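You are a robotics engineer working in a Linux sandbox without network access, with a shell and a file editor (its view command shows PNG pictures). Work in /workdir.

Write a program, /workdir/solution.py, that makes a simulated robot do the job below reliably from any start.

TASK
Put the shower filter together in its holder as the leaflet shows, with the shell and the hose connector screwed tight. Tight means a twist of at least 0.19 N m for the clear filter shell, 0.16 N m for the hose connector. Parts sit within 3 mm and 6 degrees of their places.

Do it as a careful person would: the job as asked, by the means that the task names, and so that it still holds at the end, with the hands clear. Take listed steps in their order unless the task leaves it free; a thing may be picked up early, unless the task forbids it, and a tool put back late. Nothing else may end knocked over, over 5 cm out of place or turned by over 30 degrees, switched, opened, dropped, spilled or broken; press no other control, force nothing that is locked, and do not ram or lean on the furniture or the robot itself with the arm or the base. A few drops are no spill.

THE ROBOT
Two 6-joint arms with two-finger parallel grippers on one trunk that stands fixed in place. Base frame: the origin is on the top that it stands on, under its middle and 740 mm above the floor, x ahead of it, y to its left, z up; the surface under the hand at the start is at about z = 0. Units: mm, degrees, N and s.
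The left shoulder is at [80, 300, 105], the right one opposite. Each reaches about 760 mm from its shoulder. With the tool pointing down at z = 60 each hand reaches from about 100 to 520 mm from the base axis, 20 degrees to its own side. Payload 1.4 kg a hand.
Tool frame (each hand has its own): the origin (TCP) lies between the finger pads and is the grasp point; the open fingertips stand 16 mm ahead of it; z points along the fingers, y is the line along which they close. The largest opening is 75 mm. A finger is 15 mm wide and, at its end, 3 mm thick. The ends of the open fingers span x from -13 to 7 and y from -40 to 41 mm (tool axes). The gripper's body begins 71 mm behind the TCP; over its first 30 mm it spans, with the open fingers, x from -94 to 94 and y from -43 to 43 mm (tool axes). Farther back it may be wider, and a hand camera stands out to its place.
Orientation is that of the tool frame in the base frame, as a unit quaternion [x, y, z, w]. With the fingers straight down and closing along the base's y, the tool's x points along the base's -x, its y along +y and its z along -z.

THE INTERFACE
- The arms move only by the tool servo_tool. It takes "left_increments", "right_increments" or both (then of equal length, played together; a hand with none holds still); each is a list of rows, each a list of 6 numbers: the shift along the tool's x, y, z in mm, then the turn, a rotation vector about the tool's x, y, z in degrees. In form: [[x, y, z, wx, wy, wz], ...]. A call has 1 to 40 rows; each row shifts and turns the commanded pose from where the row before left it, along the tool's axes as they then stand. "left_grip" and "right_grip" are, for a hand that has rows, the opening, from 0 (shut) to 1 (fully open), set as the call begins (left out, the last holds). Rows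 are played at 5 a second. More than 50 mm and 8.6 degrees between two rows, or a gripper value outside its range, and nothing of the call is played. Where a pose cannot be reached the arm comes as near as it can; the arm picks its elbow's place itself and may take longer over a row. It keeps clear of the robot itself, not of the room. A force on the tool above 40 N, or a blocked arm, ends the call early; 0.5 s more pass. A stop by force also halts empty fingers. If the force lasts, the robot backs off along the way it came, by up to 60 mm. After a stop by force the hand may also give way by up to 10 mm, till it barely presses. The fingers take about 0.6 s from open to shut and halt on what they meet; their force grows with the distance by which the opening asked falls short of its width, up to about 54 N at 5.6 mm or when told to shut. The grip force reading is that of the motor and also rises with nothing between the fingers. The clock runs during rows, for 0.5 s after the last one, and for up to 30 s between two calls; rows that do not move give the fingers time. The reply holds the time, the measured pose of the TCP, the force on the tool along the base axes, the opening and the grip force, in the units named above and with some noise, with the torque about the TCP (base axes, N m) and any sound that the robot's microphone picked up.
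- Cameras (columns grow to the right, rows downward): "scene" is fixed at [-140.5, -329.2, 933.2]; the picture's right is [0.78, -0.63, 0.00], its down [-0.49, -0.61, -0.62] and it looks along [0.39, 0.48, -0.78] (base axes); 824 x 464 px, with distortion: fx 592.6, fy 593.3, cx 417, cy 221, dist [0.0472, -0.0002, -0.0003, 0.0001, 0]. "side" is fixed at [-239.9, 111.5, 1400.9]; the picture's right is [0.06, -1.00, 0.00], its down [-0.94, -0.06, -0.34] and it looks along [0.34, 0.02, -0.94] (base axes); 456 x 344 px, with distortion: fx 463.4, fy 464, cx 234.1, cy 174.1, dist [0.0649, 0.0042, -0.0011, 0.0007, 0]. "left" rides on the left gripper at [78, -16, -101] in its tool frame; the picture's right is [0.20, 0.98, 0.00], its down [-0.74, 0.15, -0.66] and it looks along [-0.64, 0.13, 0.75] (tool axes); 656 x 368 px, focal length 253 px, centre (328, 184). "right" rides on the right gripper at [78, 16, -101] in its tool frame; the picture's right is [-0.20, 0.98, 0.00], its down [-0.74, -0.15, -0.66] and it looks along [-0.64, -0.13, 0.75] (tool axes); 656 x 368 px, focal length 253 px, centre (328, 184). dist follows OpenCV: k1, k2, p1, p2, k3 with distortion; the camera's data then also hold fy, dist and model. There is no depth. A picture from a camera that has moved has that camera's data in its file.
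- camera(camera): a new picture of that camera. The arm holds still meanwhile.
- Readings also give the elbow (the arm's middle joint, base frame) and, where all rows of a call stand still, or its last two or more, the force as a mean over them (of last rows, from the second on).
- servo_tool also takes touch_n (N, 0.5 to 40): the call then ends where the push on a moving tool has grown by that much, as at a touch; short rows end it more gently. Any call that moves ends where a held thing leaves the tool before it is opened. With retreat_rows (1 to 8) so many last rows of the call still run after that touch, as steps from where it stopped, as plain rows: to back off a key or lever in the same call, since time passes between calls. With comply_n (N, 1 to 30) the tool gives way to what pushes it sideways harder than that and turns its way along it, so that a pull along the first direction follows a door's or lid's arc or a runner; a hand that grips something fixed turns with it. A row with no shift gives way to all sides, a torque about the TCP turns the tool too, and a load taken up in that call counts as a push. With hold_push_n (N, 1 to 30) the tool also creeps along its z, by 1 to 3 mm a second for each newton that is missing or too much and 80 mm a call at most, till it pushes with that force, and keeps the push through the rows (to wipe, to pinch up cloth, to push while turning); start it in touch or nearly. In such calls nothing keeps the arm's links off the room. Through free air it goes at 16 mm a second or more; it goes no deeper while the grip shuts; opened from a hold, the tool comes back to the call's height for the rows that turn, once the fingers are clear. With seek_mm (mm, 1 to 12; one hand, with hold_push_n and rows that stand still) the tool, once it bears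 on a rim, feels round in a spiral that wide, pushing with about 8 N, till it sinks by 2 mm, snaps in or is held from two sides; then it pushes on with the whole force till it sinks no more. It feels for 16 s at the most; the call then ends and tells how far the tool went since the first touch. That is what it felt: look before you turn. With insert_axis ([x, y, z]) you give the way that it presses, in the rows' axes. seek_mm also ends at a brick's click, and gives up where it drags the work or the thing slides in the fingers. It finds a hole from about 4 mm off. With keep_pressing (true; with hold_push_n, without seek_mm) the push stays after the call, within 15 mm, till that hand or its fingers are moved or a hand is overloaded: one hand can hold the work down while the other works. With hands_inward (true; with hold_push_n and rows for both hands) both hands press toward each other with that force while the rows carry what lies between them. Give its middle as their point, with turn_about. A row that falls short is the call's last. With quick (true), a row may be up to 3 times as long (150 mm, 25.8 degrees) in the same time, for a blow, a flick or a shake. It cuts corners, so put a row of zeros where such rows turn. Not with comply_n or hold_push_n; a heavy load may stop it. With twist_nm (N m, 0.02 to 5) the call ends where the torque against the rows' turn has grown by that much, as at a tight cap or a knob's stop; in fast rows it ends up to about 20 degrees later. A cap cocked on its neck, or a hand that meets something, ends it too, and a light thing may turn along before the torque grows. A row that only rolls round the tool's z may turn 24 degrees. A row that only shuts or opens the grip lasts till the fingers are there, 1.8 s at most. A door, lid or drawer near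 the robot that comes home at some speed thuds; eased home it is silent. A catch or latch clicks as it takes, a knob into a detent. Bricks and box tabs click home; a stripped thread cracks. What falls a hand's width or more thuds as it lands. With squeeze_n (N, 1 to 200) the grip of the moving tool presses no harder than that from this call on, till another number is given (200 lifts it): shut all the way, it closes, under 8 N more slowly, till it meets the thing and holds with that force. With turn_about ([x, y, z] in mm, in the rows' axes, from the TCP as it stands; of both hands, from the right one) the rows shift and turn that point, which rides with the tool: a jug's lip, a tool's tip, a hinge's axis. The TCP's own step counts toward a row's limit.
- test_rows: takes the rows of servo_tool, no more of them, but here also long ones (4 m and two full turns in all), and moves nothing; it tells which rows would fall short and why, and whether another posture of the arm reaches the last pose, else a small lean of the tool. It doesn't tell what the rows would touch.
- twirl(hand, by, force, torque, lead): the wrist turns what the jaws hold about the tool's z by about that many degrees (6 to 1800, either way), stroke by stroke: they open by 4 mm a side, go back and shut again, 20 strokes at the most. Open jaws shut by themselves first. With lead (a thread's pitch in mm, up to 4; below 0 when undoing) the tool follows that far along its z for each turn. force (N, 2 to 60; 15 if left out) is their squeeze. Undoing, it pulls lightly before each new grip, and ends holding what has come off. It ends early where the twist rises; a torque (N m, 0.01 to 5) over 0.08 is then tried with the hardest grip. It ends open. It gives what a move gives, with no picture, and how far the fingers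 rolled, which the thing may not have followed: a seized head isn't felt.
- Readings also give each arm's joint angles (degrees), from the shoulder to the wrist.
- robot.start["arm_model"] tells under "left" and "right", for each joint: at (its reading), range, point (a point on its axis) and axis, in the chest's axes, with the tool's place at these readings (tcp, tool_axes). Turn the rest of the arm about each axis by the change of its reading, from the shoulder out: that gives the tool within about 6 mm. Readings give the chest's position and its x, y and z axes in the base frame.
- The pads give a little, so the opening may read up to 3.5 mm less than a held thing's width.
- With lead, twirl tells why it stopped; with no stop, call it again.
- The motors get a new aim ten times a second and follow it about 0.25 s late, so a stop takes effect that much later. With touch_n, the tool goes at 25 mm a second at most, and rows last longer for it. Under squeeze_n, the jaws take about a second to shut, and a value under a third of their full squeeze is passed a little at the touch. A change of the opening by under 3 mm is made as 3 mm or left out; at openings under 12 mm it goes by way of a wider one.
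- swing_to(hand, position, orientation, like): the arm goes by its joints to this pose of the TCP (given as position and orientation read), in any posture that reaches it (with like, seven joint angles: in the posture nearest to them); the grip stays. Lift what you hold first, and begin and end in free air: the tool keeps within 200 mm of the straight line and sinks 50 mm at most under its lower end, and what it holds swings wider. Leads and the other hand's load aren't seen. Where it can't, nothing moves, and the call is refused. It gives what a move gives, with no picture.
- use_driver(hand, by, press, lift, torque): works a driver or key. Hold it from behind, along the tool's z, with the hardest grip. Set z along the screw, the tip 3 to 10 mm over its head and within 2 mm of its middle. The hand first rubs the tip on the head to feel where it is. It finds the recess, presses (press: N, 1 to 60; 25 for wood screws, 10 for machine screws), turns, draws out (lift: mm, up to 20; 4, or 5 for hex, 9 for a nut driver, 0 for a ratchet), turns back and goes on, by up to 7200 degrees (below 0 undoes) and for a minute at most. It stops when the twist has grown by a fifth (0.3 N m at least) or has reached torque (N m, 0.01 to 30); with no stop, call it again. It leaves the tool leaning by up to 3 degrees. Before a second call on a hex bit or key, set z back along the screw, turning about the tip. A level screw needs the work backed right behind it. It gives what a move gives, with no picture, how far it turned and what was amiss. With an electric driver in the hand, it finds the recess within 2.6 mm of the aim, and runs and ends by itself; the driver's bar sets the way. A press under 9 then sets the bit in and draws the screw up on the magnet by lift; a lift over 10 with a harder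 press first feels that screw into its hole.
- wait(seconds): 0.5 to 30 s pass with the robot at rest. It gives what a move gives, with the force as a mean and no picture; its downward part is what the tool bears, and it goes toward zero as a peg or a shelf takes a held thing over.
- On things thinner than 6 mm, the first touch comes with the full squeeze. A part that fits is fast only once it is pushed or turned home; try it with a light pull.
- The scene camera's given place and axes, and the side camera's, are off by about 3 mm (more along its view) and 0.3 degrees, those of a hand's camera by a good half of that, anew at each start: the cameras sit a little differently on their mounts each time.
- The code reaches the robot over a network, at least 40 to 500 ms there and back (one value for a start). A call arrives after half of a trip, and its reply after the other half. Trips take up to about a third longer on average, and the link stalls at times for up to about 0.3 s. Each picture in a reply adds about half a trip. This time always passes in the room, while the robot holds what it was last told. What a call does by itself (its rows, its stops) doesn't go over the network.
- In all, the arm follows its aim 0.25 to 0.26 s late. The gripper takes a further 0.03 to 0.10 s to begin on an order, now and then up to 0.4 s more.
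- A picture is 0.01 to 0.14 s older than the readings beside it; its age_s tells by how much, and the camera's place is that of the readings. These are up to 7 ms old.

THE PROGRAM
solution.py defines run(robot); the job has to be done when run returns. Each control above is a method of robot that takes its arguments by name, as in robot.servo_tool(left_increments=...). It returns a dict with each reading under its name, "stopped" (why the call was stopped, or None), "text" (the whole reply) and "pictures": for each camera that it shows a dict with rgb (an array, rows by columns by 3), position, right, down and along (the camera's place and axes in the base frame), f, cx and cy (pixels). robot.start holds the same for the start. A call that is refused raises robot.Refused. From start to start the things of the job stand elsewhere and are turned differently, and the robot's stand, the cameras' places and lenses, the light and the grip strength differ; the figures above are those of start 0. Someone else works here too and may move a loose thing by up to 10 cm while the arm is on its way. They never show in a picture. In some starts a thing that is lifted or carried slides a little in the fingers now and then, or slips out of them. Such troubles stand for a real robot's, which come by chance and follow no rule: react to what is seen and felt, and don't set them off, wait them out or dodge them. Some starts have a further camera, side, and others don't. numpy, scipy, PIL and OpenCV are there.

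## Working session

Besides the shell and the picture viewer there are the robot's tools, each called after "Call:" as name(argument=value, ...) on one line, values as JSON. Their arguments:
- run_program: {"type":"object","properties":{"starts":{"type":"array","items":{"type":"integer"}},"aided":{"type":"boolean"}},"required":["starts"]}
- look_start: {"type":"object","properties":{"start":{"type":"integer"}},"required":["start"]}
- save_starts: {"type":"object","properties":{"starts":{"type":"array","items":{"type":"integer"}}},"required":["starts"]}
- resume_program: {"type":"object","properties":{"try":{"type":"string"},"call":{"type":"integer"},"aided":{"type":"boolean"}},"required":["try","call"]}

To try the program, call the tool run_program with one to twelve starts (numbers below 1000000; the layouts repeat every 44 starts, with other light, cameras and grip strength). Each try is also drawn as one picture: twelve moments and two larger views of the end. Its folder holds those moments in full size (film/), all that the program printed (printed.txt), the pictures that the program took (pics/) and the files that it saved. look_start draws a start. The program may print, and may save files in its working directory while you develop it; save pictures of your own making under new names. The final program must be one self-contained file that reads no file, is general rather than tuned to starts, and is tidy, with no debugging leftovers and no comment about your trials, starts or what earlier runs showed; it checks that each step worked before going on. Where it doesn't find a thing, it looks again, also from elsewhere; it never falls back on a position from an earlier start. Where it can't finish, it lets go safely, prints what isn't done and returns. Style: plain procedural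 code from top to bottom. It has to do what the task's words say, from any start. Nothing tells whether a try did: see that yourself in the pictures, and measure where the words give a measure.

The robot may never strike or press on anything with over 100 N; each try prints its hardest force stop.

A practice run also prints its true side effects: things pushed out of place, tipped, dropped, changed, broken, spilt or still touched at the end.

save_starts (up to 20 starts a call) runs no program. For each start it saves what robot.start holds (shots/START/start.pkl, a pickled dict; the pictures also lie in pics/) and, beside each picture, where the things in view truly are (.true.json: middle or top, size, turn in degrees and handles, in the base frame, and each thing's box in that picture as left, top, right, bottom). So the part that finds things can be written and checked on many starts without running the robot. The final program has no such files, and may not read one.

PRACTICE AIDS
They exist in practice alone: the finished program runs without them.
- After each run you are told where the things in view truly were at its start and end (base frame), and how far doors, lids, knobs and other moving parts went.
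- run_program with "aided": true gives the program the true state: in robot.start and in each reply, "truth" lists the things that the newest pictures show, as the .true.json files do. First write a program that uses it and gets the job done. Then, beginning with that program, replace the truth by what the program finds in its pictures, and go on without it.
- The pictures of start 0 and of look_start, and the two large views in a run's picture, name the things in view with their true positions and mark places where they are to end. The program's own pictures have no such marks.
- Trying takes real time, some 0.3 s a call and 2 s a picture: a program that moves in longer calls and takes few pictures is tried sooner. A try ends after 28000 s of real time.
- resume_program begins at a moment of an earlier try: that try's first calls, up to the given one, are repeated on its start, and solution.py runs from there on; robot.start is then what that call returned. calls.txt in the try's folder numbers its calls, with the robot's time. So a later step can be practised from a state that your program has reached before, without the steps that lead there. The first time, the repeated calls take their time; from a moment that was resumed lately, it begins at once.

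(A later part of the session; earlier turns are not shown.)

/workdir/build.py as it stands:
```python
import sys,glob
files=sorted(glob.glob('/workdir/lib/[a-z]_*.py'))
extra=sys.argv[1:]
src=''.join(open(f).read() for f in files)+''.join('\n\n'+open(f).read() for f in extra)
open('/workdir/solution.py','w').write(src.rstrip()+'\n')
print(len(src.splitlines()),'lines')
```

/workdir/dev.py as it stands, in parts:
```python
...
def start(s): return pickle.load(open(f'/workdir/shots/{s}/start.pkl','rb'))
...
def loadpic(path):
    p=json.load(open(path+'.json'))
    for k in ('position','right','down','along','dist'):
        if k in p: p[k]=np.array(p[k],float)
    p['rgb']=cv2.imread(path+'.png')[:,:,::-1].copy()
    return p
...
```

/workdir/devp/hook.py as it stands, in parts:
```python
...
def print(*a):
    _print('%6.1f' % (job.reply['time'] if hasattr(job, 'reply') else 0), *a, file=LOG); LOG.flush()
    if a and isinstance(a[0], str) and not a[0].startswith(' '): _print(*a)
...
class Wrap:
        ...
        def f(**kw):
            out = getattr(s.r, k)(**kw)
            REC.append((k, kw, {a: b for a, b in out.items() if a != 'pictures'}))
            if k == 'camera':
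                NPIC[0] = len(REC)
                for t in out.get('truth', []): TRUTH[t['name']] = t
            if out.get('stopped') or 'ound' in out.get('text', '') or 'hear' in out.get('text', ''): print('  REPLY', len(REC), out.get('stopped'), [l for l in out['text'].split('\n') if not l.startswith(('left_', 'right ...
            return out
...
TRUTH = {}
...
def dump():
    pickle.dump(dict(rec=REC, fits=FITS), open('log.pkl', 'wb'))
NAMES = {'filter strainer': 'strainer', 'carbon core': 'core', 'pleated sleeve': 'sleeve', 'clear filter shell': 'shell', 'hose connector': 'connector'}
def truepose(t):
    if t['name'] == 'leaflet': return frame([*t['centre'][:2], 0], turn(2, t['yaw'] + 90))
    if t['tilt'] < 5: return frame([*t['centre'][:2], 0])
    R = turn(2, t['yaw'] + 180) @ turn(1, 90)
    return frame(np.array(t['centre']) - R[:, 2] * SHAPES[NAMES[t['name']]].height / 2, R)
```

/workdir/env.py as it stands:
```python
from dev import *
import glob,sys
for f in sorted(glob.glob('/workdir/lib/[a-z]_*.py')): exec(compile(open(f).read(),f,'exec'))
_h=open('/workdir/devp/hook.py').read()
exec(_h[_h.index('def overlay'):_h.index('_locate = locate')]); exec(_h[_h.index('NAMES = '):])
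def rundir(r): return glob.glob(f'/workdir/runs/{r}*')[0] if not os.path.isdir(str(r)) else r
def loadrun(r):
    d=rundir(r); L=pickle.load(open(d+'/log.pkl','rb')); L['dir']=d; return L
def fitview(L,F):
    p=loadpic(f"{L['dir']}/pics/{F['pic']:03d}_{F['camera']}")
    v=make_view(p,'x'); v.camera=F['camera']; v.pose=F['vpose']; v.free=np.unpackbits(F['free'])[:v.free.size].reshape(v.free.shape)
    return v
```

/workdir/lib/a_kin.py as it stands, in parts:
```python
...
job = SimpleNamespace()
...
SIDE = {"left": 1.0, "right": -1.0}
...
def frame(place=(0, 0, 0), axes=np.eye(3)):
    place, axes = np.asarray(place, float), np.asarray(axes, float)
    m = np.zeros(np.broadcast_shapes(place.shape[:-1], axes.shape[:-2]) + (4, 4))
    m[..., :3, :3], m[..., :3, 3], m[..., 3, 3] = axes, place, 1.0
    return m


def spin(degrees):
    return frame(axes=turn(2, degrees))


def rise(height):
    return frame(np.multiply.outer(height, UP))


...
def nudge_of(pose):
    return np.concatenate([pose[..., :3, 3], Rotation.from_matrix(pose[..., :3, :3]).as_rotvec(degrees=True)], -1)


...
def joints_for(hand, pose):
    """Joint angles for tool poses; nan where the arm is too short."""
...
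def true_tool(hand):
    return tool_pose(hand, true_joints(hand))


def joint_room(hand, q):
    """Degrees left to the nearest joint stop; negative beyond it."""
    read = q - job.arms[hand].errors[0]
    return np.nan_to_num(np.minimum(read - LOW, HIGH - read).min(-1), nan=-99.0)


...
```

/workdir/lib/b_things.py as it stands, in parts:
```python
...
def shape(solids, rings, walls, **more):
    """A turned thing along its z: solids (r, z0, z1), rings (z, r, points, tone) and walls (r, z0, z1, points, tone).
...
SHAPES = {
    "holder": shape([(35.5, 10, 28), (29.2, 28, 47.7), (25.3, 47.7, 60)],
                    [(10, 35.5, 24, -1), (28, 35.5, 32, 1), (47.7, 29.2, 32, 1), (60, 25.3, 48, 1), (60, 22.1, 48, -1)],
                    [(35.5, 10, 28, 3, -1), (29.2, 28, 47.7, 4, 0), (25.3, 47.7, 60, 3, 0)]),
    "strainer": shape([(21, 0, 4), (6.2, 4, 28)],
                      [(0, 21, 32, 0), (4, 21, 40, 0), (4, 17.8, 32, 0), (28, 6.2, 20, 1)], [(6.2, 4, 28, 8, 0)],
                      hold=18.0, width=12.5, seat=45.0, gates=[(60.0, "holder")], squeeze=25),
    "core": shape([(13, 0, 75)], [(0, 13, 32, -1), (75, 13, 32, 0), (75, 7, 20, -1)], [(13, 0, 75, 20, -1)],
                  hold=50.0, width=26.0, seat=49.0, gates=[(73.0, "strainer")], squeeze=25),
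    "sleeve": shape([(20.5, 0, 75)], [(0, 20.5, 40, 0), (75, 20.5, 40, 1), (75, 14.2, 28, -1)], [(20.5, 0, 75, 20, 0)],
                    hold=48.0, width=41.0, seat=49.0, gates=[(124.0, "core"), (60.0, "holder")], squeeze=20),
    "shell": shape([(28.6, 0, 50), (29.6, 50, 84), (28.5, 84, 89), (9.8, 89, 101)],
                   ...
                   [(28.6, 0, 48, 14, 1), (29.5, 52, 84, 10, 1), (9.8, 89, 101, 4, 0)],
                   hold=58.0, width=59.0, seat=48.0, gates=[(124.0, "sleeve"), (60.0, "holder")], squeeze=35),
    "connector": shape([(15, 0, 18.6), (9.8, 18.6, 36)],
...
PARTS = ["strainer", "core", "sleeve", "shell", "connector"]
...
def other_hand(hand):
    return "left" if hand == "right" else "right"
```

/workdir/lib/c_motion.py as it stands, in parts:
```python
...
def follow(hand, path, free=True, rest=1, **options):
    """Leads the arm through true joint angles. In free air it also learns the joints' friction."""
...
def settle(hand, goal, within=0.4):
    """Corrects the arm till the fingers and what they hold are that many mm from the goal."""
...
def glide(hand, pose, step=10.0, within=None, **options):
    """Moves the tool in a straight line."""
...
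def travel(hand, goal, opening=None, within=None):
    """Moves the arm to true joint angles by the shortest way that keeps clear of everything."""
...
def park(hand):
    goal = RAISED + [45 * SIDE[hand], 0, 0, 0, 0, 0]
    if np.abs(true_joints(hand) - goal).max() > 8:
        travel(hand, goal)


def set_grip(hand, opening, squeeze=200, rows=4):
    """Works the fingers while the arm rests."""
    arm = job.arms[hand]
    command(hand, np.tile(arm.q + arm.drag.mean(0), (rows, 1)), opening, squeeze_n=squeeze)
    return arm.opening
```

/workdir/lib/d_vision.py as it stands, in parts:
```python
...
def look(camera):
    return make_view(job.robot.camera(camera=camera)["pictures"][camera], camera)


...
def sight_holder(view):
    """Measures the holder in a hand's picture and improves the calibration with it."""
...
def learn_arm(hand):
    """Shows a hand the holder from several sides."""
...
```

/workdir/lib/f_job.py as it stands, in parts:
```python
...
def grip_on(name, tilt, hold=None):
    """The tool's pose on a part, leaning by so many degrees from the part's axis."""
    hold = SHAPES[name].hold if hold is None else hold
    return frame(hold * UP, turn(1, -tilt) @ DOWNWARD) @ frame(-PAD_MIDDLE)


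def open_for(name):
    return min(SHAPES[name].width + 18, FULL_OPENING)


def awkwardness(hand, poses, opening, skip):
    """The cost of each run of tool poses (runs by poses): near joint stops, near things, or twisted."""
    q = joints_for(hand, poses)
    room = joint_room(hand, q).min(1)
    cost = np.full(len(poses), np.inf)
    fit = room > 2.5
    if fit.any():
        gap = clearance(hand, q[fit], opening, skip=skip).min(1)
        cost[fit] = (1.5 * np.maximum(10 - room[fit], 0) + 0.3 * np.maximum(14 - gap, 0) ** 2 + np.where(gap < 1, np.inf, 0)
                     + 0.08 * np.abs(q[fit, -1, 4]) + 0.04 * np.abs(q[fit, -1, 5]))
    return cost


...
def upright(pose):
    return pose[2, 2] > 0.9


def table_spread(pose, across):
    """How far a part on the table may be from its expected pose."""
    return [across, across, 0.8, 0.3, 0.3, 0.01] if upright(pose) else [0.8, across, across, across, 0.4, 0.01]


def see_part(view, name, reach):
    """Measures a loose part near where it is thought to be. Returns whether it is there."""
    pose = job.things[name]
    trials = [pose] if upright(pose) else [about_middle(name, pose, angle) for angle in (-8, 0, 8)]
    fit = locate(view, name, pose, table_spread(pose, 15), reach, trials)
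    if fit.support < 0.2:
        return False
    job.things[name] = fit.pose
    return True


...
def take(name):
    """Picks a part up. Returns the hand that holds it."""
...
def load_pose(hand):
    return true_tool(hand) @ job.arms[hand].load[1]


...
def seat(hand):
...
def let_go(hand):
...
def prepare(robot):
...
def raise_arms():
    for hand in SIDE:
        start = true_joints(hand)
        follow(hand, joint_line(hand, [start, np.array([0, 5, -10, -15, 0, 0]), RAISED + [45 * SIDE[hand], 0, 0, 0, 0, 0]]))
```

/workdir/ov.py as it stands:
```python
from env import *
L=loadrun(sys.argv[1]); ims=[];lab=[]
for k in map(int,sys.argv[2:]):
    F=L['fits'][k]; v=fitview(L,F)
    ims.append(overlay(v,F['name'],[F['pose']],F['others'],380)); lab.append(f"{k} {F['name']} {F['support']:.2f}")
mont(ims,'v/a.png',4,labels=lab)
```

View /workdir/v/a.png

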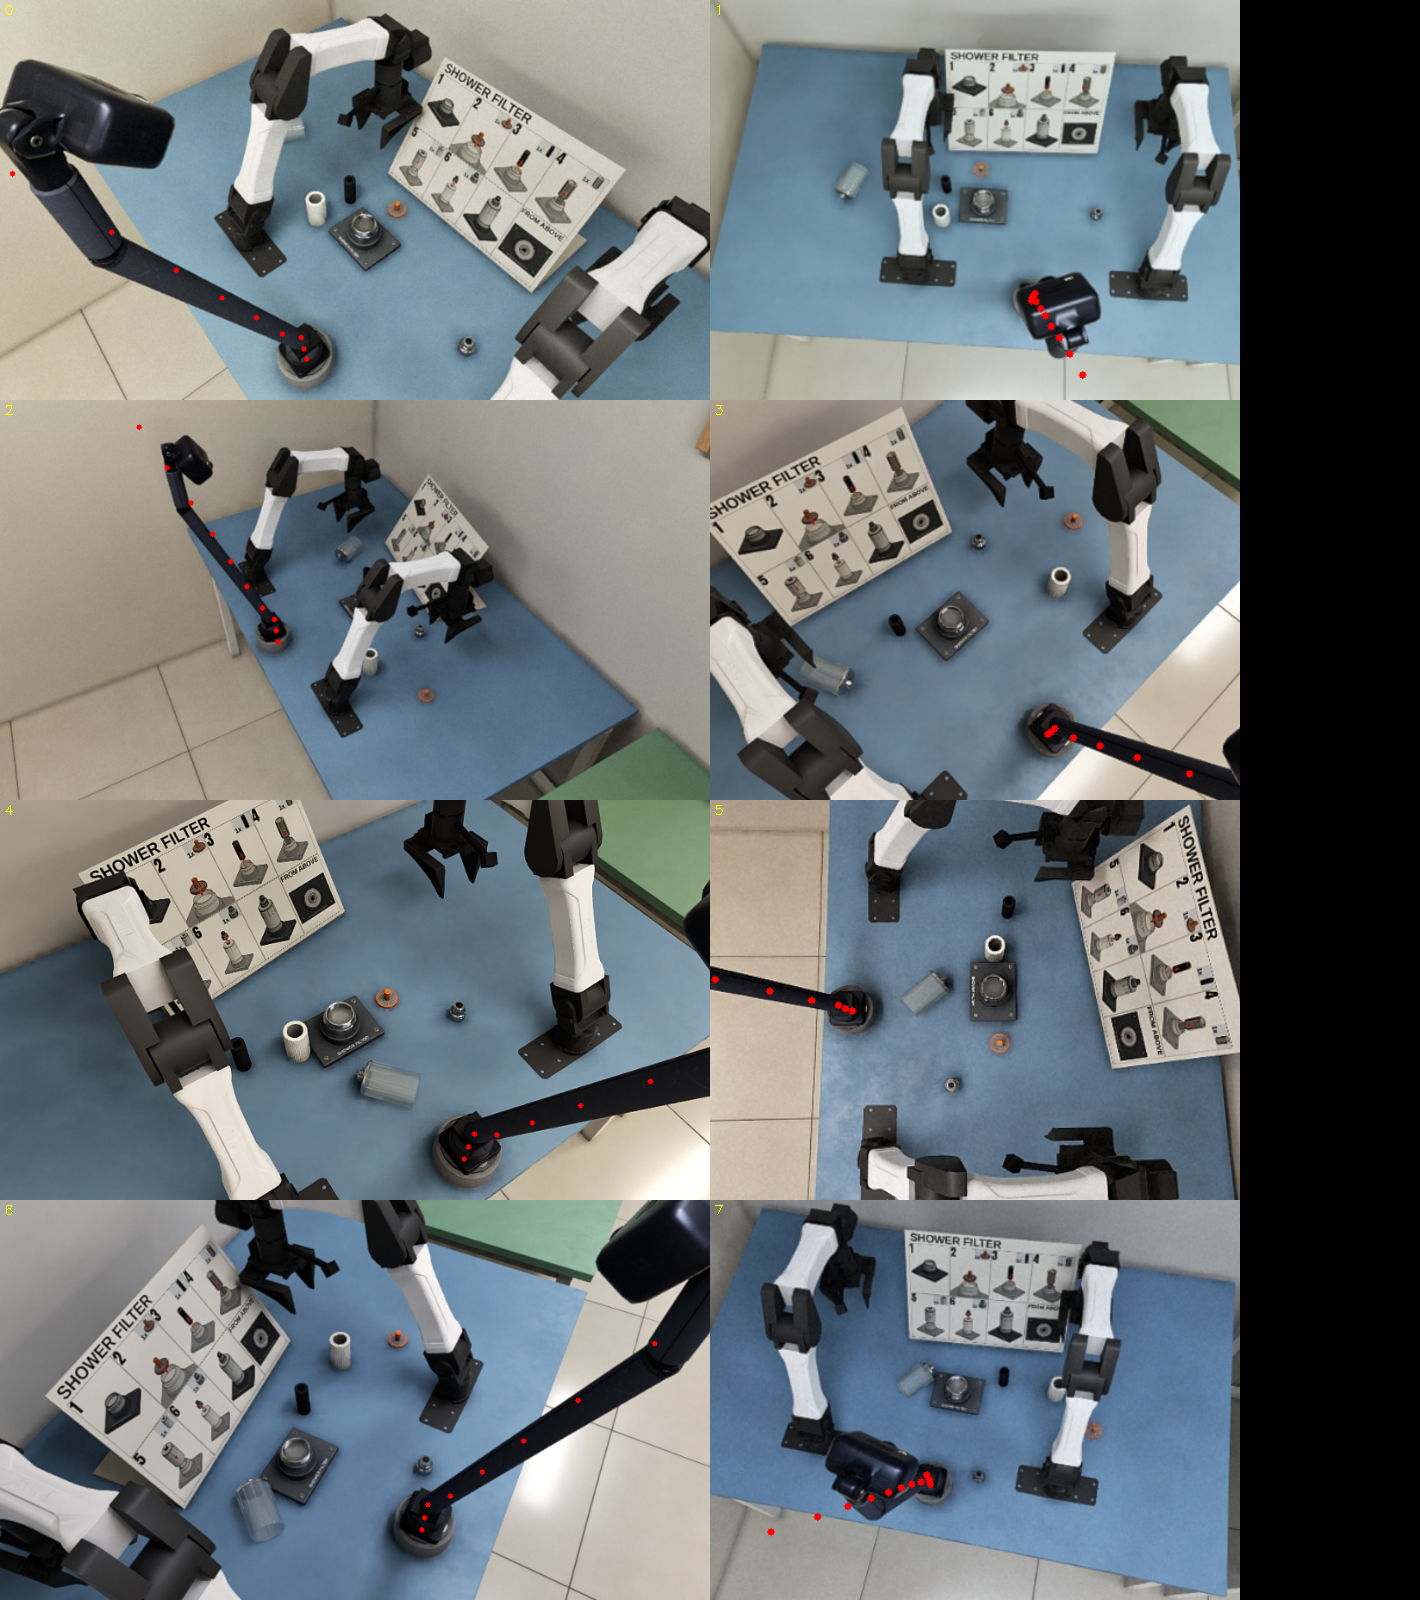

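```bash
cd /workdir && ls runs/008_start8/pics | grep png | tr '\n' ' '; head -40 runs/008_start8/calls.txt | cut -c1-150; df -h /workdir | tail -1; du -sh runs
```

```text
000_left.png 000_right.png 000_scene.png 000_side.png 004_scene.png 005_side.png 008_left.png 010_left.png 013_left.png 015_left.png 020_right.png 022_right.png 025_right.png 027_right.png 035_right.png 041_right.png 047_right.png 055_right.png 064_right.png 076_right.png 084_right.png 090_right.png 101_right.png 108_right.png 115_right.png 119_right.png 136_right.png 139_right.png 142_right.png 154_right.png 159_right.png 167_right.png 175_right.png 182_right.png 200_right.png 211_right.png 215_right.png 216_scene.png 217_side.png 220_right.png 221_scene.png 222_side.png 224_right.png 225_scene.png 226_side.png 228_right.png 229_scene.png 230_side.png 237_right.png 238_scene.png 239_side.png 242_right.png 243_scene.png 244_side.png 1 3.8 s servo_tool
2 7.8 s servo_tool
3 8.0 s camera
4 8.2 s camera
5 14.0 s servo_tool
6 14.2 s camera
7 18.2 s servo_tool
8 18.4 s camera
9 22.3 s servo_tool
10 22.5 s camera
11 26.2 s servo_tool
12 26.3 s camera
13 33.5 s servo_tool
14 39.0 s servo_tool
15 39.1 s camera
16 43.2 s servo_tool
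17 43.4 s camera
18 47.6 s servo_tool
19 47.8 s camera
20 51.6 s servo_tool
21 51.7 s camera
22 59.1 s servo_tool
23 62.3 s servo_tool
24 63.3 s servo_tool
25 64.4 s servo_tool
26 65.5 s servo_tool
27 65.6 s camera
28 67.0 s servo_tool
29 68.9 s servo_tool
30 71.0 s servo_tool
31 72.4 s servo_tool
32 72.6 s camera
33 80.2 s servo_tool
34 81.3 s servo_tool
35 82.3 s servo_tool
36 83.4 s servo_tool
37 83.5 s camera
38 85.1 s servo_tool
39 86.2 s servo_tool
40 87.2 s servo_tool
/dev/vda        252G  1.9G   80G   3% /
203M	runs
```

```bash
cd /workdir && python3 - <<'E'
s=open('env.py').read()
s=s.replace("L['dir']=d; return L","""L['dir']=d
    fs=sorted((f[:-4] for f in glob.glob(d+'/pics/*.png') if not os.path.basename(f).startswith('000')),key=lambda f:int(os.path.basename(f).split('_')[0]))
    calls=[i+1 for i,r in enumerate(L['rec']) if r[0]=='camera']
    L['files']=dict(zip(calls[::-1],fs[::-1])); return L""")
s=s.replace("""loadpic(f"{L['dir']}/pics/{F['pic']:03d}_{F['camera']}")""","loadpic(L['files'][F['pic']])")
open('env.py','w').write(s)
E
python3 ov.py 008_start8 8 9 11 12 17 18 20 21 29 30 32 33 31 44 45 50
```

```text
(no output)
```

View /workdir/v/a.png

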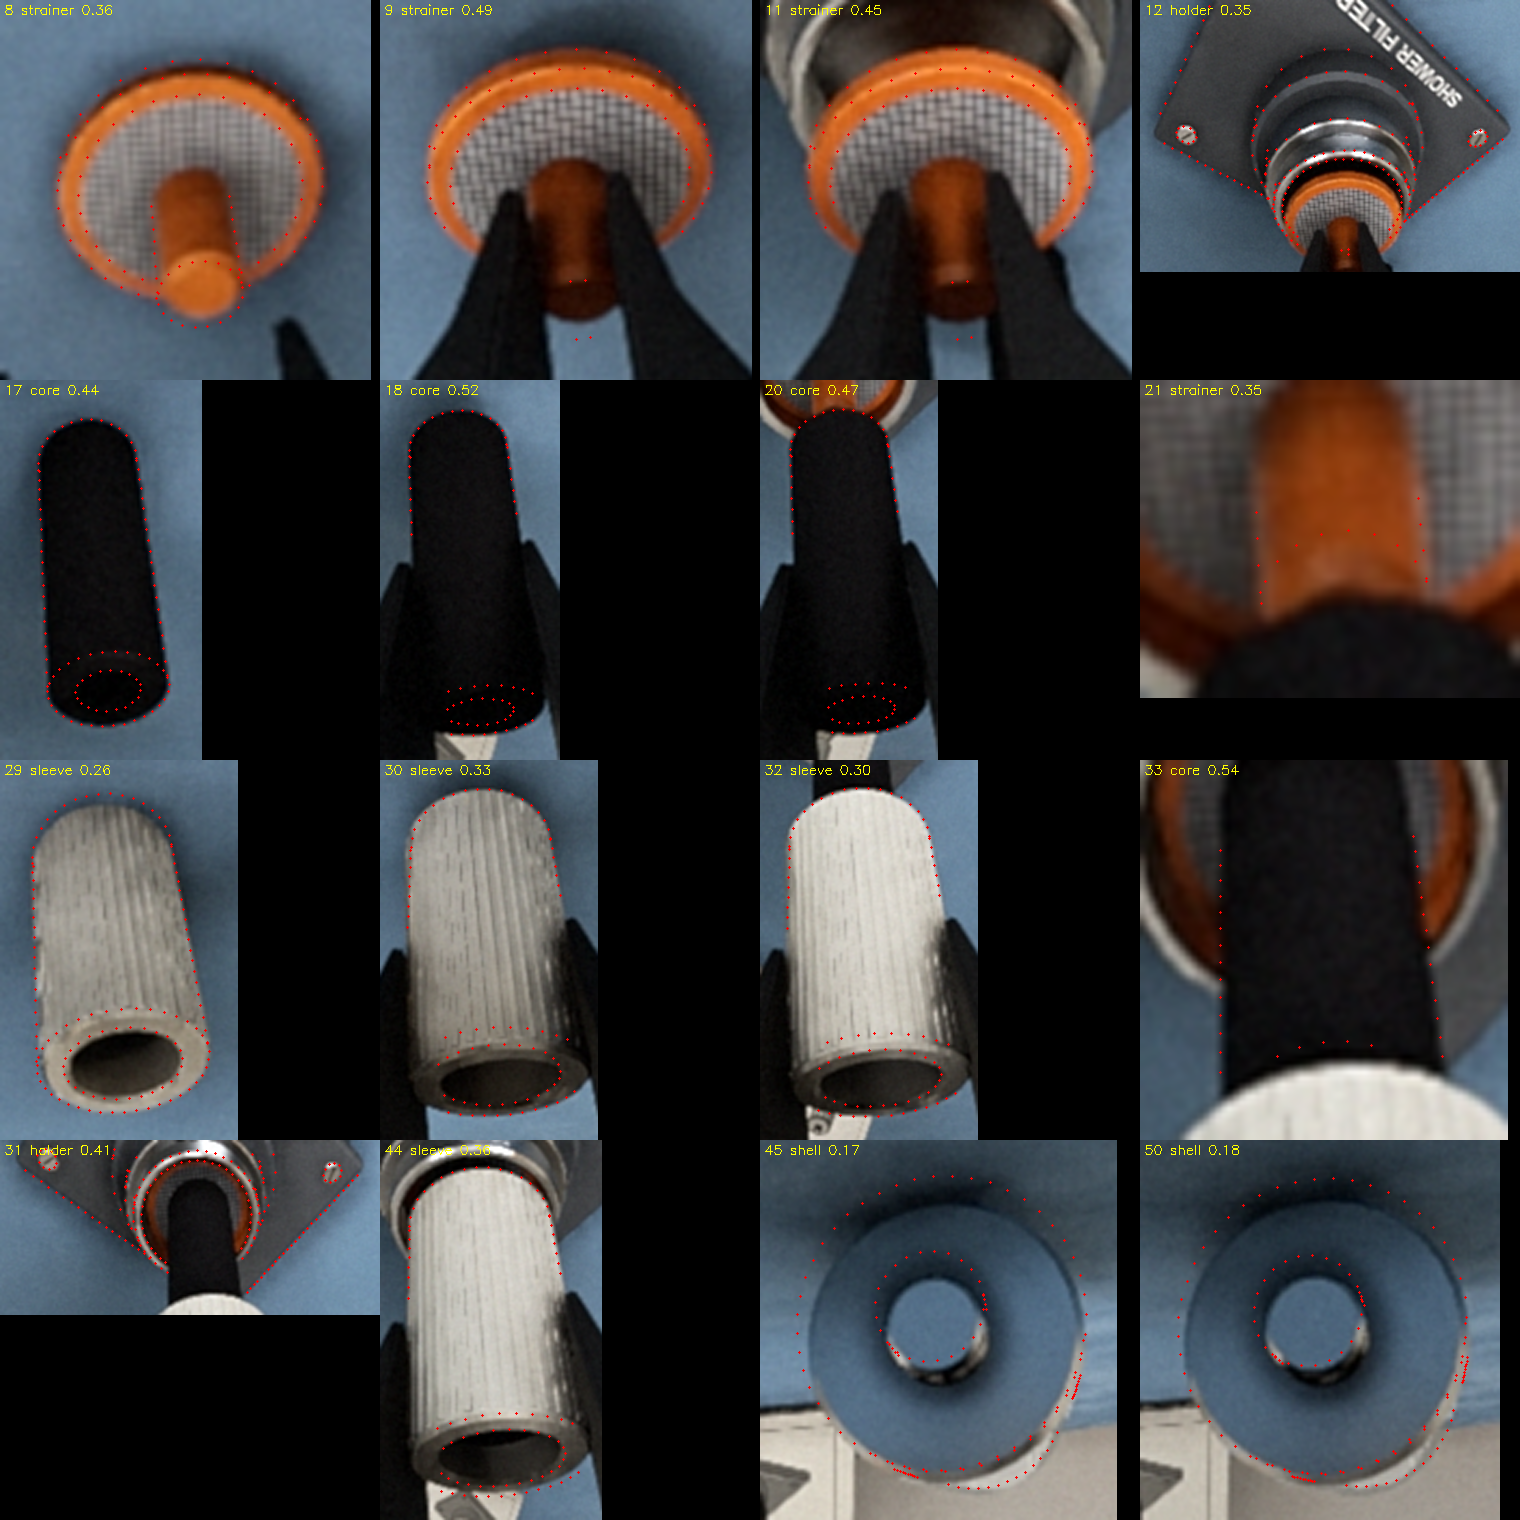

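```bash
cd /workdir && python3 - <<'E'
s=open('lib/b_things.py').read()
s=s.replace('''shape([(21, 0, 4), (6.2, 4, 28)],
                      [(0, 21, 32, 0), (4, 21, 40, 0), (4, 17.8, 32, 0), (28, 6.2, 20, 1)], [(6.2, 4, 28, 8, 0)],''','''shape([(21, 0, 5), (6.2, 5, 28)],
                      [(0, 21, 32, 0), (5, 21, 40, 0), (5, 17.8, 32, 0), (28, 5.8, 20, 1)], [(6.1, 5, 28, 8, 0)],''')
s=s.replace("hold=18.0, width=12.5, seat=45.0","hold=19.0, width=12.5, seat=50.0").replace("seat=49.0, gates=[(73.0","seat=55.0, gates=[(78.0").replace("seat=49.0, gates=[(124.0","seat=55.0, gates=[(130.0").replace("seat=48.0, gates=[(124.0","seat=48.0, gates=[(130.0")
open('lib/b_things.py','w').write(s)
s=open('lib/f_job.py').read()
s=s.replace("[across, across, 0.8, 0.3, 0.3, 0.01] if upright(pose) else [0.8, across, across, across, 0.4, 0.01]","[across, across, 2.5, 0.5, 0.5, 0.01] if upright(pose) else [2.5, across, across, across, 0.5, 0.01]")
s=s.replace("0.08 * np.abs(q[fit, -1, 4])","0.4 * np.maximum(q[fit, -1, 1] - 35, 0) + 0.08 * np.abs(q[fit, -1, 4])")
s=s.replace("fit.support < 0.2","fit.support < 0.12")
open('lib/f_job.py','w').write(s)
E
cat > devp/exp5.py <<'E'
HOLD={(288,506):(245,140),(263,100):(250,-15),(389,248):(301.5,-9),(159,37):(305,40)}
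def find(name):
    for c in ('scene','side'): job.robot.camera(camera=c)
    for n,t in TRUTH.items():
        if NAMES.get(n)==name: job.things[name]=truepose(t); print(' found',name,t)
def span_of(hand,name,grip):
    A=np.arange(0,-360,-5.)
    P=job.things[name]@spin(A)@grip
    ok=np.isfinite(awkwardness(hand,P[:,None],open_for(name),['holder']+job.seated))
    best=(0,0)
    for i in range(72):
        n=0
        while n<72 and ok[(i+n)%72]: n+=1
        if n>best[1]: best=(i,n)
    return A[best[0]],5*(best[1]-1)
def show(name):
    job.robot.camera(camera='side');job.robot.camera(camera='scene'); print(' truth',[t for n,t in TRUTH.items() if NAMES.get(n)==name])
def screw(name):
    part=SHAPES[name]
    opts=[(min(span_of(h,name,grip_on(name,t))[1],130)-1.0*t,h,t) for h in SIDE for t in (0,10,15,20,25,30)]
    _,hand,t=max(opts); grip=grip_on(name,t); a0,span=span_of(hand,name,grip)
    extra=max(span-120,0)/2; a0-=extra; span-=2*extra
    print('screw',name,hand,t,a0,span)
    park(other_hand(hand))
    P=lambda a,dz=0: rise(dz)@job.things[name]@spin(a)@grip
    travel(hand,joints_for(hand,rise(25.)@P(a0)@frame([0,0,-15])) if joint_room(hand,joints_for(hand,rise(25.)@P(a0)@frame([0,0,-15])))>0 else joints_for(hand,P(a0)@frame([0,0,-35])),open_for(name))
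    sight_holder(look(hand))
    glide(hand,P(a0),within=0.7)
    total=0
    for stroke in range(14):
        w=set_grip(hand,0,60,rows=7); a=a0; print('  grip',w,job.reply[hand+'_finger_force'])
        tight=0
        while a>a0-span+1:
            d=2 if tight else min(10,a-(a0-span))
            follow(hand,joints_for(hand,P(np.linspace(a,a-d,3)[1:],-2)),free=False,rest=2); a-=d; total+=d
            e=true_tool(hand)@inv(grip); e=nudge_of(inv(job.things[name]@spin(a))@e)
            print('   t',total,e.round(1),job.reply[hand+'_mean force'],job.reply[hand+'_ft_torque'],(job.arms[hand].aim-job.arms[hand].q).round(1))
            if e[5]>2.5 or tight: tight+=1
            if tight>12: break
        z=(true_tool(hand)@inv(grip))[2,3]
        set_grip(hand,open_for(name))
        if tight>12: break
        show(name)
        job.things[name]=rise((z-job.things[name][2,3])*0.7)@job.things[name]
        follow(hand,joints_for(hand,P(np.linspace(a,a0,20)[1:]))); settle(hand,joints_for(hand,P(a0)),0.8)
    job.arms[hand].load=name,inv(grip); let_go(hand); park(hand); show(name)
def run(robot):
    robot=Wrap(robot)
    prepare(robot)
    try:
        raise_arms()
        for t in robot.start['truth']: TRUTH[t['name']]=t
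        for c in ('scene','side'): job.robot.camera(camera=c)
        for n,t in TRUTH.items(): job.things[NAMES.get(n,n)]=truepose(t)
        c=TRUTH['clear filter shell']['centre']
        job.holder_guess=job.things['holder']=frame([*HOLD[(round(c[0]),round(c[1]))],0])
        for hand in SIDE:
            learn_arm(hand); park(hand)
            print(' errors',hand,job.arms[hand].errors.round(2).tolist(),job.things['holder'][:3,3])
        for name in PARTS[3:]:
            if name=='connector': SHAPES[name].seat=job.things['shell'][2,3]+89; SHAPES[name].gates=[(SHAPES[name].seat+12,'shell')]
            hand=take(name); print('took',name,hand,job.arms[hand].opening,np.degrees(np.arctan2(-job.arms[hand].load[1][0,2],-job.arms[hand].load[1][2,2])))
            seat(hand); print('seated',name,load_pose(hand)[:3,3])
            let_go(hand); show(name)
            screw(name)
    except Exception: print(traceback.format_exc()[-1200:])
    dump()
E
python3 build.py devp/hook.py devp/exp5.py
```

```text
1019 lines
```

Call:
run_program(starts=[13], aided=true)

```text
start 13: the program ran to its end; ended at 1272 s after 714 calls; force stops 0; side effects: none; picture: runs/009_start13/film.png
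truly, at the start (base frame, mm): filter strainer middle [315.0, -73.0, 14.0], turned -175.0 degrees; carbon core middle [337.0, 218.0, 38.0], turned -169.0 degrees; pleated sleeve middle [306.0, 126.0, 38.0], turned 47.0 degrees; clear filter shell middle [159.0, 37.0, 29.0], turned -140.0 degrees; hose connector middle [212.0, -160.0, 18.0], turned 175.0 degrees; leaflet middle [613.0, 93.0, 133.0], turned -80.0 degrees
truly, at the end (base frame, mm): filter strainer middle [315.0, -73.0, 14.0], turned -175.0 degrees; carbon core middle [337.0, 218.0, 38.0], turned -169.0 degrees; pleated sleeve middle [306.0, 130.0, 38.0], turned 47.0 degrees; clear filter shell middle [302.0, 40.0, 101.0], turned 70.0 degrees; hose connector middle [504.0, 88.0, 15.0], turned 177.0 degrees; leaflet middle [613.0, 93.0, 133.0], turned -80.0 degrees
took shell left 58.1 -48.05536807171576
seated shell [288.18  38.8   55.18]
screw shell left 0 -350.0 120.0
took connector right 29.2 -24.979820308553112
seated connector [290.78  43.32 146.03]
screw connector right 20 -242.5 120.0
Traceback (most recent call last):
  File "solution.py", line 1017, in run
    screw(name)
    ~~~~~^^^^^^
  File "solution.py", line 998, in screw
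    job.arms[hand].load=name,inv(grip); let_go(hand); park(hand); show(name)
                                        ~~~~~~^^^^^^
  File "solution.py", line 882, in let_go
    glide(hand, max(ways, key=lambda pose: min(joint_room(hand, joints_for(hand, pose)), 5)))
    ~~~~~^^^^^^^^^^^^^^^^^^^^^^^^^^^^^^^^^^^^^^^^^^^^^^^^^^^^^^^^^^^^^^^^^^^^^^^^^^^^^^^^^^^^
  File "solution.py", line 338, in glide
    path = straight_line(hand, pose, step)
  File "solution.py", line 332, in straight_line
    raise Trouble("the arm does not reach along its way")
<run_path>.Trouble: the arm does not reach along its way
```

```bash
cd /workdir; grep -v '   t ' runs/009_start13/log.txt | cut -c1-170 | grep -v 'grip ' | sed -n 1,125p
```

```text
  14.9   fit 0 pic 6 left sight_holder holder sup 0.49 290 [ -1.2 -18.    5.5  -3.8  -0.8   2.4] at [303.8  22.    5.5]
  20.3   fit 1 pic 8 left sight_holder holder sup 0.36 281 [-3.7 -2.7  1.7 -0.5  0.6  0.3] at [296.1  41.    1.7]
  25.4   fit 2 pic 10 left sight_holder holder sup 0.45 251 [-1.6 -0.6 -0.2 -0.1  0.3 -0.1] at [295.7  44.9  -0.2]
  30.1   fit 3 pic 12 left sight_holder holder sup 0.43 271 [-0.7 -1.3 -0.5 -0.5  0.2 -0.2] at [296.5  43.9  -0.5]
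  37.9  errors left [[0.42, 0.15, 0.68, 2.27, 1.75, -3.66], [0.0, 0.13, -0.15, 0.57, -0.14, -0.13], [-0.11, -0.12, -0.04, -0.03, -0.04, -0.06], [-2.24, -0.84, -0.49, -0.0
  44.2   fit 4 pic 15 right sight_holder holder sup 0.43 255 [ 4.5 18.1 11.7  4.  -2.4 -0.2] at [301.2  64.   11.7]
  49.2   fit 5 pic 17 right sight_holder holder sup 0.38 288 [-1.   0.3 -0.9  0.3 -0.1 -0. ] at [291.3  42.1  -0.9]
  54.4   fit 6 pic 19 right sight_holder holder sup 0.31 255 [-3.1  0.8 -1.  -0.2  0.2 -0.1] at [288.2  41.7  -1. ]
  59.1   fit 7 pic 21 right sight_holder holder sup 0.35 268 [-1.6 -0.6 -0.3  0.   0.4 -0. ] at [290.8  38.9  -0.3]
  67.5  errors right [[-0.88, 1.13, -0.16, 3.43, -0.02, 0.96], [-0.0, 0.07, -0.22, 0.88, -0.14, 0.0], [-0.13, -0.08, -0.03, -0.08, -0.04, -0.07], [0.13, 0.98, -0.31, -0.0
  82.1   fit 8 pic 28 left see_part shell sup 0.23 161 [-1.2 11.7 -4.5  2.   0.   0. ] at [109.3  10.6  30.2]
  91.7   fit 9 pic 35 left see_part shell sup 0.31 161 [ 0.4 -0.1 -3.2 -0.6 -0.3  0. ] at [106.8   8.5  29.8]
 107.0   fit 10 pic 45 left see_load shell sup 0.25 93 [ 2.2  0.9 -2.5 -0.3 -2.2 -0. ] at [106.4   8.8  47. ]
 107.0 took shell left 58.1 -48.05536807171576
 125.5   fit 11 pic 52 left sight_holder holder sup 0.14 299 [ 1.  -1.5  1.5 -0.   0.4  0.1] at [292.9  38.2   1.5]
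 125.5   fit 12 pic 52 left see_load shell sup 0.52 95 [-1.8 -0.1 -1.  -0.2  1.2 -0. ] at [292.2  39.5 145.3]
 125.5   fit 13 pic 52 left line_up sleeve sup 0.00 0 [-0. -0.  0.  0.  0.  0.] at [291.9  39.6  55. ]
 125.5    off [-0.06  1.83 14.11] tilt [ 0.2 -1.4]
 134.6   fit 14 pic 59 left sight_holder holder sup 0.15 302 [ 1.  -0.2  1.8  0.1 -0.1 -0.1] at [293.   39.4   1.8]
 134.6   fit 15 pic 59 left see_load shell sup 0.52 97 [-0.2 -0.1 -0.  -0.1  0.1  0. ] at [290.6  38.7 131.7]
 134.6   fit 16 pic 59 left line_up sleeve sup 0.00 0 [-0. -0.  0.  0.  0.  0.] at [291.9  39.6  55. ]
 134.6    off [-2.21  1.08  0.63] tilt [ 0.6 -0.5]
 143.6   fit 17 pic 66 left sight_holder holder sup 0.15 305 [ 0.6 -1.   2.2  0.  -0.1 -0.3] at [292.5  38.6   2.2]
 143.6   fit 18 pic 66 left see_load shell sup 0.54 96 [ 0.1 -0.1 -0.  -0.1 -0.  -0. ] at [291.1  38.9 136.8]
 143.6   fit 19 pic 66 left line_up sleeve sup 0.00 0 [-0. -0.  0.  0.  0.  0.] at [291.9  39.6  55. ]
 143.6    off [-1.6   0.86  5.34] tilt [ 0.4 -0.2]
 152.7   fit 20 pic 73 left sight_holder holder sup 0.16 311 [ 0.7 -1.   2.5  0.1 -0.2 -0.1] at [292.6  38.6   2.5]
 152.7   fit 21 pic 73 left see_load shell sup 0.53 96 [-0.1  0.1  0.   0.1  0.1 -0. ] at [292.6  37.8 136.4]
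 152.7   fit 22 pic 73 left line_up sleeve sup 0.00 0 [-0. -0.  0.  0.  0.  0.] at [291.9  39.6  55. ]
 152.7    off [ 0.08 -0.    5.32] tilt [-0.3 -0. ]
 154.8    low [0.9 0.6 0.1] 132.7 [0.2, 0.3, -0.1]
 156.2    low [ 0.7 -0.1 -0.2] 130.0 [1.1, 0.6, -0.5]
 157.7    low [0.  0.  0.1] 127.3 [1.2, -0.6, 0.0]
 159.0    low [ 1.9 -1.  -0.2] 124.7 [0.4, 0.5, -0.1]
 160.4    low [ 1.5 -0.7  0.8] 122.0 [0.1, 0.1, -0.1]
 162.4    low [ 2.  -1.   0.6] 108.6 [0.9, 0.3, 0.6]
 164.3    low [-0.1 -0.2 -0.2] 94.4 [-0.4, -1.0, 0.6]
 166.3    low [ 0.3 -0.4  2. ] 80.2 [-0.5, -0.8, 0.6]
 168.5    low [ 1.7 -0.3  1.7] 66.0 [0.3, -0.8, 0.9]
 168.5   fit 23 pic 83 left sight_holder holder sup 0.14 304 [ 0.4 -0.7  0.8 -0.8 -0.   0.1] at [292.3  38.9   0.8]
 168.5   fit 24 pic 83 left see_load shell sup 0.55 96 [-0. -0.  0. -0. -0.  0.] at [294.3  37.8  69.1]
 168.5    off [ 1.68 -0.3   7.68] tilt [-0.1  0.2]
 177.8   fit 25 pic 90 left sight_holder holder sup 0.09 301 [ 0.3 -1.5  4.5 -0.4  0.5  0.3] at [292.3  38.1   4.5]
 177.8   fit 26 pic 90 left see_load shell sup 0.54 96 [ 0.  -0.  -0.1 -0.  -0.   0. ] at [296.4  36.   69.1]
 177.8    off [ 4.26 -1.3   7.22] tilt [-1.   0.3]
 186.8   fit 27 pic 97 left sight_holder holder sup 0.14 305 [-0.2 -0.4  1.7 -0.6 -0.1  0.1] at [291.7  39.2   1.7]
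 186.8   fit 28 pic 97 left see_load shell sup 0.53 96 [-0.  -0.   0.1 -0.  -0.  -0. ] at [293.6  37.8  68.1]
 186.8    off [ 1.07 -0.07  6.68] tilt [-0.3  0.4]
 196.1   fit 29 pic 104 left sight_holder holder sup 0.16 298 [-0.6 -1.5  0.8 -0.7  0.8  0.1] at [291.3  38.1   0.8]
 196.1   fit 30 pic 104 left see_load shell sup 0.54 97 [-0.1  0.  -0.   0.   0.1 -0. ] at [291.1  38.4  65.3]
 196.1    off [-1.53  0.55  3.83] tilt [ 0.3 -0.1]
 206.4    low [-1.2  0.2  0.2] 62.2 [1.6, 0.3, -0.8]
 207.8    low [-2.7  0.7 -1.4] 59.6 [-0.7, -0.4, -0.1]
 209.2    low [-2.7  0.6  0.3] 57.1 [-0.4, 0.0, 0.5]
 210.5    low [-2.5  0.6  2.1] 54.5 [-0.5, 0.7, 2.7]
 212.0    low [-2.3  0.6  3.9] 52.0 [1.1, 2.3, 4.0]
 213.4    low [-0.6 -0.2  2.8] 53.0 [3.7, -1.9, 1.3]
 215.0    low [-2.2 -1.2  5.2] 50.0 [3.0, 2.7, 5.3]
 215.0 seated shell [288.18  38.8   55.18]
 218.8  truth [{'name': 'clear filter shell', 'centre': [302.0, 40.0, 110.0], 'size': [59.0, 59.0, 101.0], 'yaw': 71.0, 'tilt': 0, 'foot_top_z': [59.0, 160.0]}]
 218.8 screw shell left 0 -350.0 120.0
 225.5   fit 31 pic 123 left sight_holder holder sup 0.47 163 [-1.2 -0.4  1.4 -0.1  0.3 -0.4] at [290.7  39.2   1.4]
 255.4  truth [{'name': 'clear filter shell', 'centre': [302.0, 40.0, 109.0], 'size': [59.0, 59.0, 101.0], 'yaw': -49.0, 'tilt': 0, 'foot_top_z': [58.0, 159.0]}]
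 294.3  truth [{'name': 'clear filter shell', 'centre': [302.0, 40.0, 108.0], 'size': [59.0, 59.0, 101.0], 'yaw': -168.0, 'tilt': 0, 'foot_top_z': [57.0, 158.0]}]
 332.9  truth [{'name': 'clear filter shell', 'centre': [302.0, 40.0, 107.0], 'size': [59.0, 59.0, 101.0], 'yaw': 73.0, 'tilt': 0, 'foot_top_z': [56.0, 157.0]}]
 366.1  truth [{'name': 'clear filter shell', 'centre': [302.0, 40.0, 106.0], 'size': [59.0, 59.0, 101.0], 'yaw': -48.0, 'tilt': 0, 'foot_top_z': [55.0, 156.0]}]
 405.0  truth [{'name': 'clear filter shell', 'centre': [302.0, 40.0, 105.0], 'size': [59.0, 59.0, 101.0], 'yaw': -166.0, 'tilt': 0, 'foot_top_z': [54.0, 155.0]}]
 443.7  truth [{'name': 'clear filter shell', 'centre': [302.0, 40.0, 104.0], 'size': [59.0, 59.0, 101.0], 'yaw': 75.0, 'tilt': 0, 'foot_top_z': [53.0, 154.0]}]
 482.8  truth [{'name': 'clear filter shell', 'centre': [302.0, 40.0, 103.0], 'size': [59.0, 59.0, 101.0], 'yaw': -45.0, 'tilt': 0, 'foot_top_z': [52.0, 153.0]}]
 521.3  truth [{'name': 'clear filter shell', 'centre': [302.0, 40.0, 102.0], 'size': [59.0, 59.0, 101.0], 'yaw': -164.0, 'tilt': 0, 'foot_top_z': [51.0, 152.0]}]
 554.5  truth [{'name': 'clear filter shell', 'centre': [302.0, 40.0, 101.0], 'size': [59.0, 59.0, 101.0], 'yaw': 80.0, 'tilt': 0, 'foot_top_z': [51.0, 152.0]}]
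 602.5  truth [{'name': 'clear filter shell', 'centre': [302.0, 40.0, 101.0], 'size': [59.0, 59.0, 101.0], 'yaw': 70.0, 'tilt': 0, 'foot_top_z': [50.0, 151.0]}]
 615.7   fit 32 pic 340 right see_part connector sup 0.03 128 [-0.6 -0.5  0.1  0.  -0.  -0. ] at [ 211.4 -160.5    0.1]
 615.7  found connector {'name': 'hose connector', 'centre': [171.0, -222.0, 18.0], 'size': [30.0, 30.0, 36.0], 'yaw': 174.0, 'tilt': 0, 'foot_top_z': [0.0, 36.0]}
 627.8   fit 33 pic 347 right see_part connector sup 0.25 127 [-12.6  -0.1   0.9   0.    0.   -0. ] at [ 158.4 -222.1    0.9]
 635.3   fit 34 pic 350 right see_part connector sup 0.30 129 [-0.  -1.7 -1.7 -0.1 -0.2 -0. ] at [ 158.4 -223.7   -0.8]
 650.7   fit 35 pic 360 right see_load connector sup 0.23 85 [ 3.2 -1.3 -0.8  0.4 -5.   0. ] at [ 160.1 -225.8   15.2]
 650.7 took connector right 29.2 -24.979820308553112
 667.4   fit 36 pic 367 right sight_holder holder sup 0.32 119 [ 0.2 -0.2  2.2  0.4  0.3 -0. ] at [292.8  39.    2.2]
 667.4   fit 37 pic 367 right see_load connector sup 0.24 84 [ 0.5  0.1 -0.5  0.1 -0.2 -0. ] at [293.8  38.3 166.5]
 667.4   fit 38 pic 367 right line_up shell sup 0.30 59 [ 1.8 -0.2 -0.  -0.   0.1 -0. ] at [294.2  38.6  49.2]
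 667.4    off [-2.08 -0.6  15.3 ] tilt [-0.1  0.4]
 677.0   fit 39 pic 374 right sight_holder holder sup 0.28 118 [-0.2 -0.2  1.6  0.4  0.3  0. ] at [292.3  38.6   1.6]
 677.0   fit 40 pic 374 right see_load connector sup 0.23 83 [-0.1 -0.2 -0.3  0.1  0.6 -0. ] at [296.3  39.5 157.5]
 677.0   fit 41 pic 374 right line_up shell sup 0.31 56 [ 0.  -0.2 -0.1 -0.   0.   0. ] at [292.5  38.7  49.1]
 677.0    off [2.61 1.   7.02] tilt [-0.2 -0.8]
 686.2   fit 42 pic 381 right sight_holder holder sup 0.29 112 [0.5 0.7 2.6 0.2 0.2 0.2] at [293.   39.5   2.6]
 686.2   fit 43 pic 381 right see_load connector sup 0.23 83 [-0.1  0.1 -0.5  0.1  0.4  0. ] at [293.   36.4 153.2]
 686.2   fit 44 pic 381 right line_up shell sup 0.34 60 [ 1.   0.8 -0.  -0.1  0.  -0. ] at [293.4  39.6  49.2]
 686.2    off [-1.62 -2.37  3.  ] tilt [ 0.3 -0.1]
 695.2   fit 45 pic 388 right sight_holder holder sup 0.29 114 [0.  0.8 2.9 0.1 0.3 0. ] at [292.5  39.7   2.9]
 695.2   fit 46 pic 388 right see_load connector sup 0.22 90 [ 1.4  0.2 -0.4  0.  -2.5  0. ] at [294.1  39.2 155.8]
 695.2   fit 47 pic 388 right line_up shell sup 0.33 62 [-0.3  0.7 -0.  -0.  -0.   0. ] at [292.2  39.5  49.2]
 695.2    off [ 1.27 -0.48  4.73] tilt [-0.5  2.4]
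 705.9    low [-2.4 -1.6 -2. ] 152.6 [2.7, 2.0, 0.9]
 707.3    low [-4.3 -1.1 -2.7] 150.0 [2.3, 1.3, 3.4]
 708.9    low [ 0.5 -0.8  0.1] 147.4 [-2.1, -1.0, -1.4]
 710.3    low [0.  1.6 3.5] 144.8 [3.1, 0.9, 2.4]
 711.9    low [-1.6  1.6  5.3] 142.2 [0.6, -0.9, 5.1]
 713.2    low [0.7 0.2 2.8] 144.7 [-1.2, -2.2, 0.7]
 714.8    low [-0.6  2.6  3.8] 141.9 [2.5, -1.3, 8.5]
 716.4    low [-0.6  3.   6.9] 139.2 [1.8, 0.4, 2.9]
 716.4 seated connector [290.78  43.32 146.03]
 716.4   REPLY 403 None ["right joints allow a turn about the tool's z of: [10.0, -230.0]", 'heard: thud']
 720.0  truth [{'name': 'hose connector', 'centre': [504.0, 88.0, 15.0], 'size': [30.0, 30.0, 36.0], 'yaw': 177.0, 'tilt': 90, 'foot_top_z': [-6.0, 36.0]}]
 720.0 screw connector right 20 -242.5 120.0
 729.0   fit 48 pic 408 right sight_holder holder sup 0.44 21 [-2.3 -0.8  0.1  0.1 -0.1  0.2] at [290.1  38.1   0.1]
 759.0  truth [{'name': 'hose connector', 'centre': [504.0, 88.0, 15.0], 'size': [30.0, 30.0, 36.0], 'yaw': 177.0, 'tilt': 90, 'foot_top_z': [-6.0, 36.0]}]
 798.0  truth [{'name': 'hose connector', 'centre': [504.0, 88.0, 15.0], 'size': [30.0, 30.0, 36.0], 'yaw': 177.0, 'tilt': 90, 'foot_top_z': [-6.0, 36.0]}]
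 836.6  truth [{'name': 'hose connector', 'centre': [504.0, 88.0, 15.0], 'size': [30.0, 30.0, 36.0], 'yaw': 177.0, 'tilt': 90, 'foot_top_z': [-6.0, 36.0]}]
 875.5  truth [{'name': 'hose connector', 'centre': [504.0, 88.0, 15.0], 'size': [30.0, 30.0, 36.0], 'yaw': 177.0, 'tilt': 90, 'foot_top_z': [-6.0, 36.0]}]
 914.5  truth [{'name': 'hose connector', 'centre': [504.0, 88.0, 15.0], 'size': [30.0, 30.0, 36.0], 'yaw': 177.0, 'tilt': 90, 'foot_top_z': [-6.0, 36.0]}]
 948.0  truth [{'name': 'hose connector', 'centre': [504.0, 88.0, 15.0], 'size': [30.0, 30.0, 36.0], 'yaw': 177.0, 'tilt': 90, 'foot_top_z': [-6.0, 36.0]}]
 986.8  truth [{'name': 'hose connector', 'centre': [504.0, 88.0, 15.0], 'size': [30.0, 30.0, 36.0], 'yaw': 177.0, 'tilt': 90, 'foot_top_z': [-6.0, 36.0]}]
1025.7  truth [{'name': 'hose connector', 'centre': [504.0, 88.0, 15.0], 'size': [30.0, 30.0, 36.0], 'yaw': 177.0, 'tilt': 90, 'foot_top_z': [-6.0, 36.0]}]
1064.3  truth [{'name': 'hose connector', 'centre': [504.0, 88.0, 15.0], 'size': [30.0, 30.0, 36.0], 'yaw': 177.0, 'tilt': 90, 'foot_top_z': [-6.0, 36.0]}]
1103.0  truth [{'name': 'hose connector', 'centre': [504.0, 88.0, 15.0], 'size': [30.0, 30.0, 36.0], 'yaw': 177.0, 'tilt': 90, 'foot_top_z': [-6.0, 36.0]}]
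1141.9  truth [{'name': 'hose connector', 'centre': [504.0, 88.0, 15.0], 'size': [30.0, 30.0, 36.0], 'yaw': 177.0, 'tilt': 90, 'foot_top_z': [-6.0, 36.0]}]
1180.9  truth [{'name': 'hose connector', 'centre': [504.0, 88.0, 15.0], 'size': [30.0, 30.0, 36.0], 'yaw': 177.0, 'tilt': 90, 'foot_top_z': [-6.0, 36.0]}]
1219.7  truth [{'name': 'hose connector', 'centre': [504.0, 88.0, 15.0], 'size': [30.0, 30.0, 36.0], 'yaw': 177.0, 'tilt': 90, 'foot_top_z': [-6.0, 36.0]}]
1257.3  truth [{'name': 'hose connector', 'centre': [504.0, 88.0, 15.0], 'size': [30.0, 30.0, 36.0], 'yaw': 177.0, 'tilt': 90, 'foot_top_z': [-6.0, 36.0]}]
1272.3 Traceback (most recent call last):
  File "solution.py", line 1017, in run
    screw(name)
    ~~~~~^^^^^^
```

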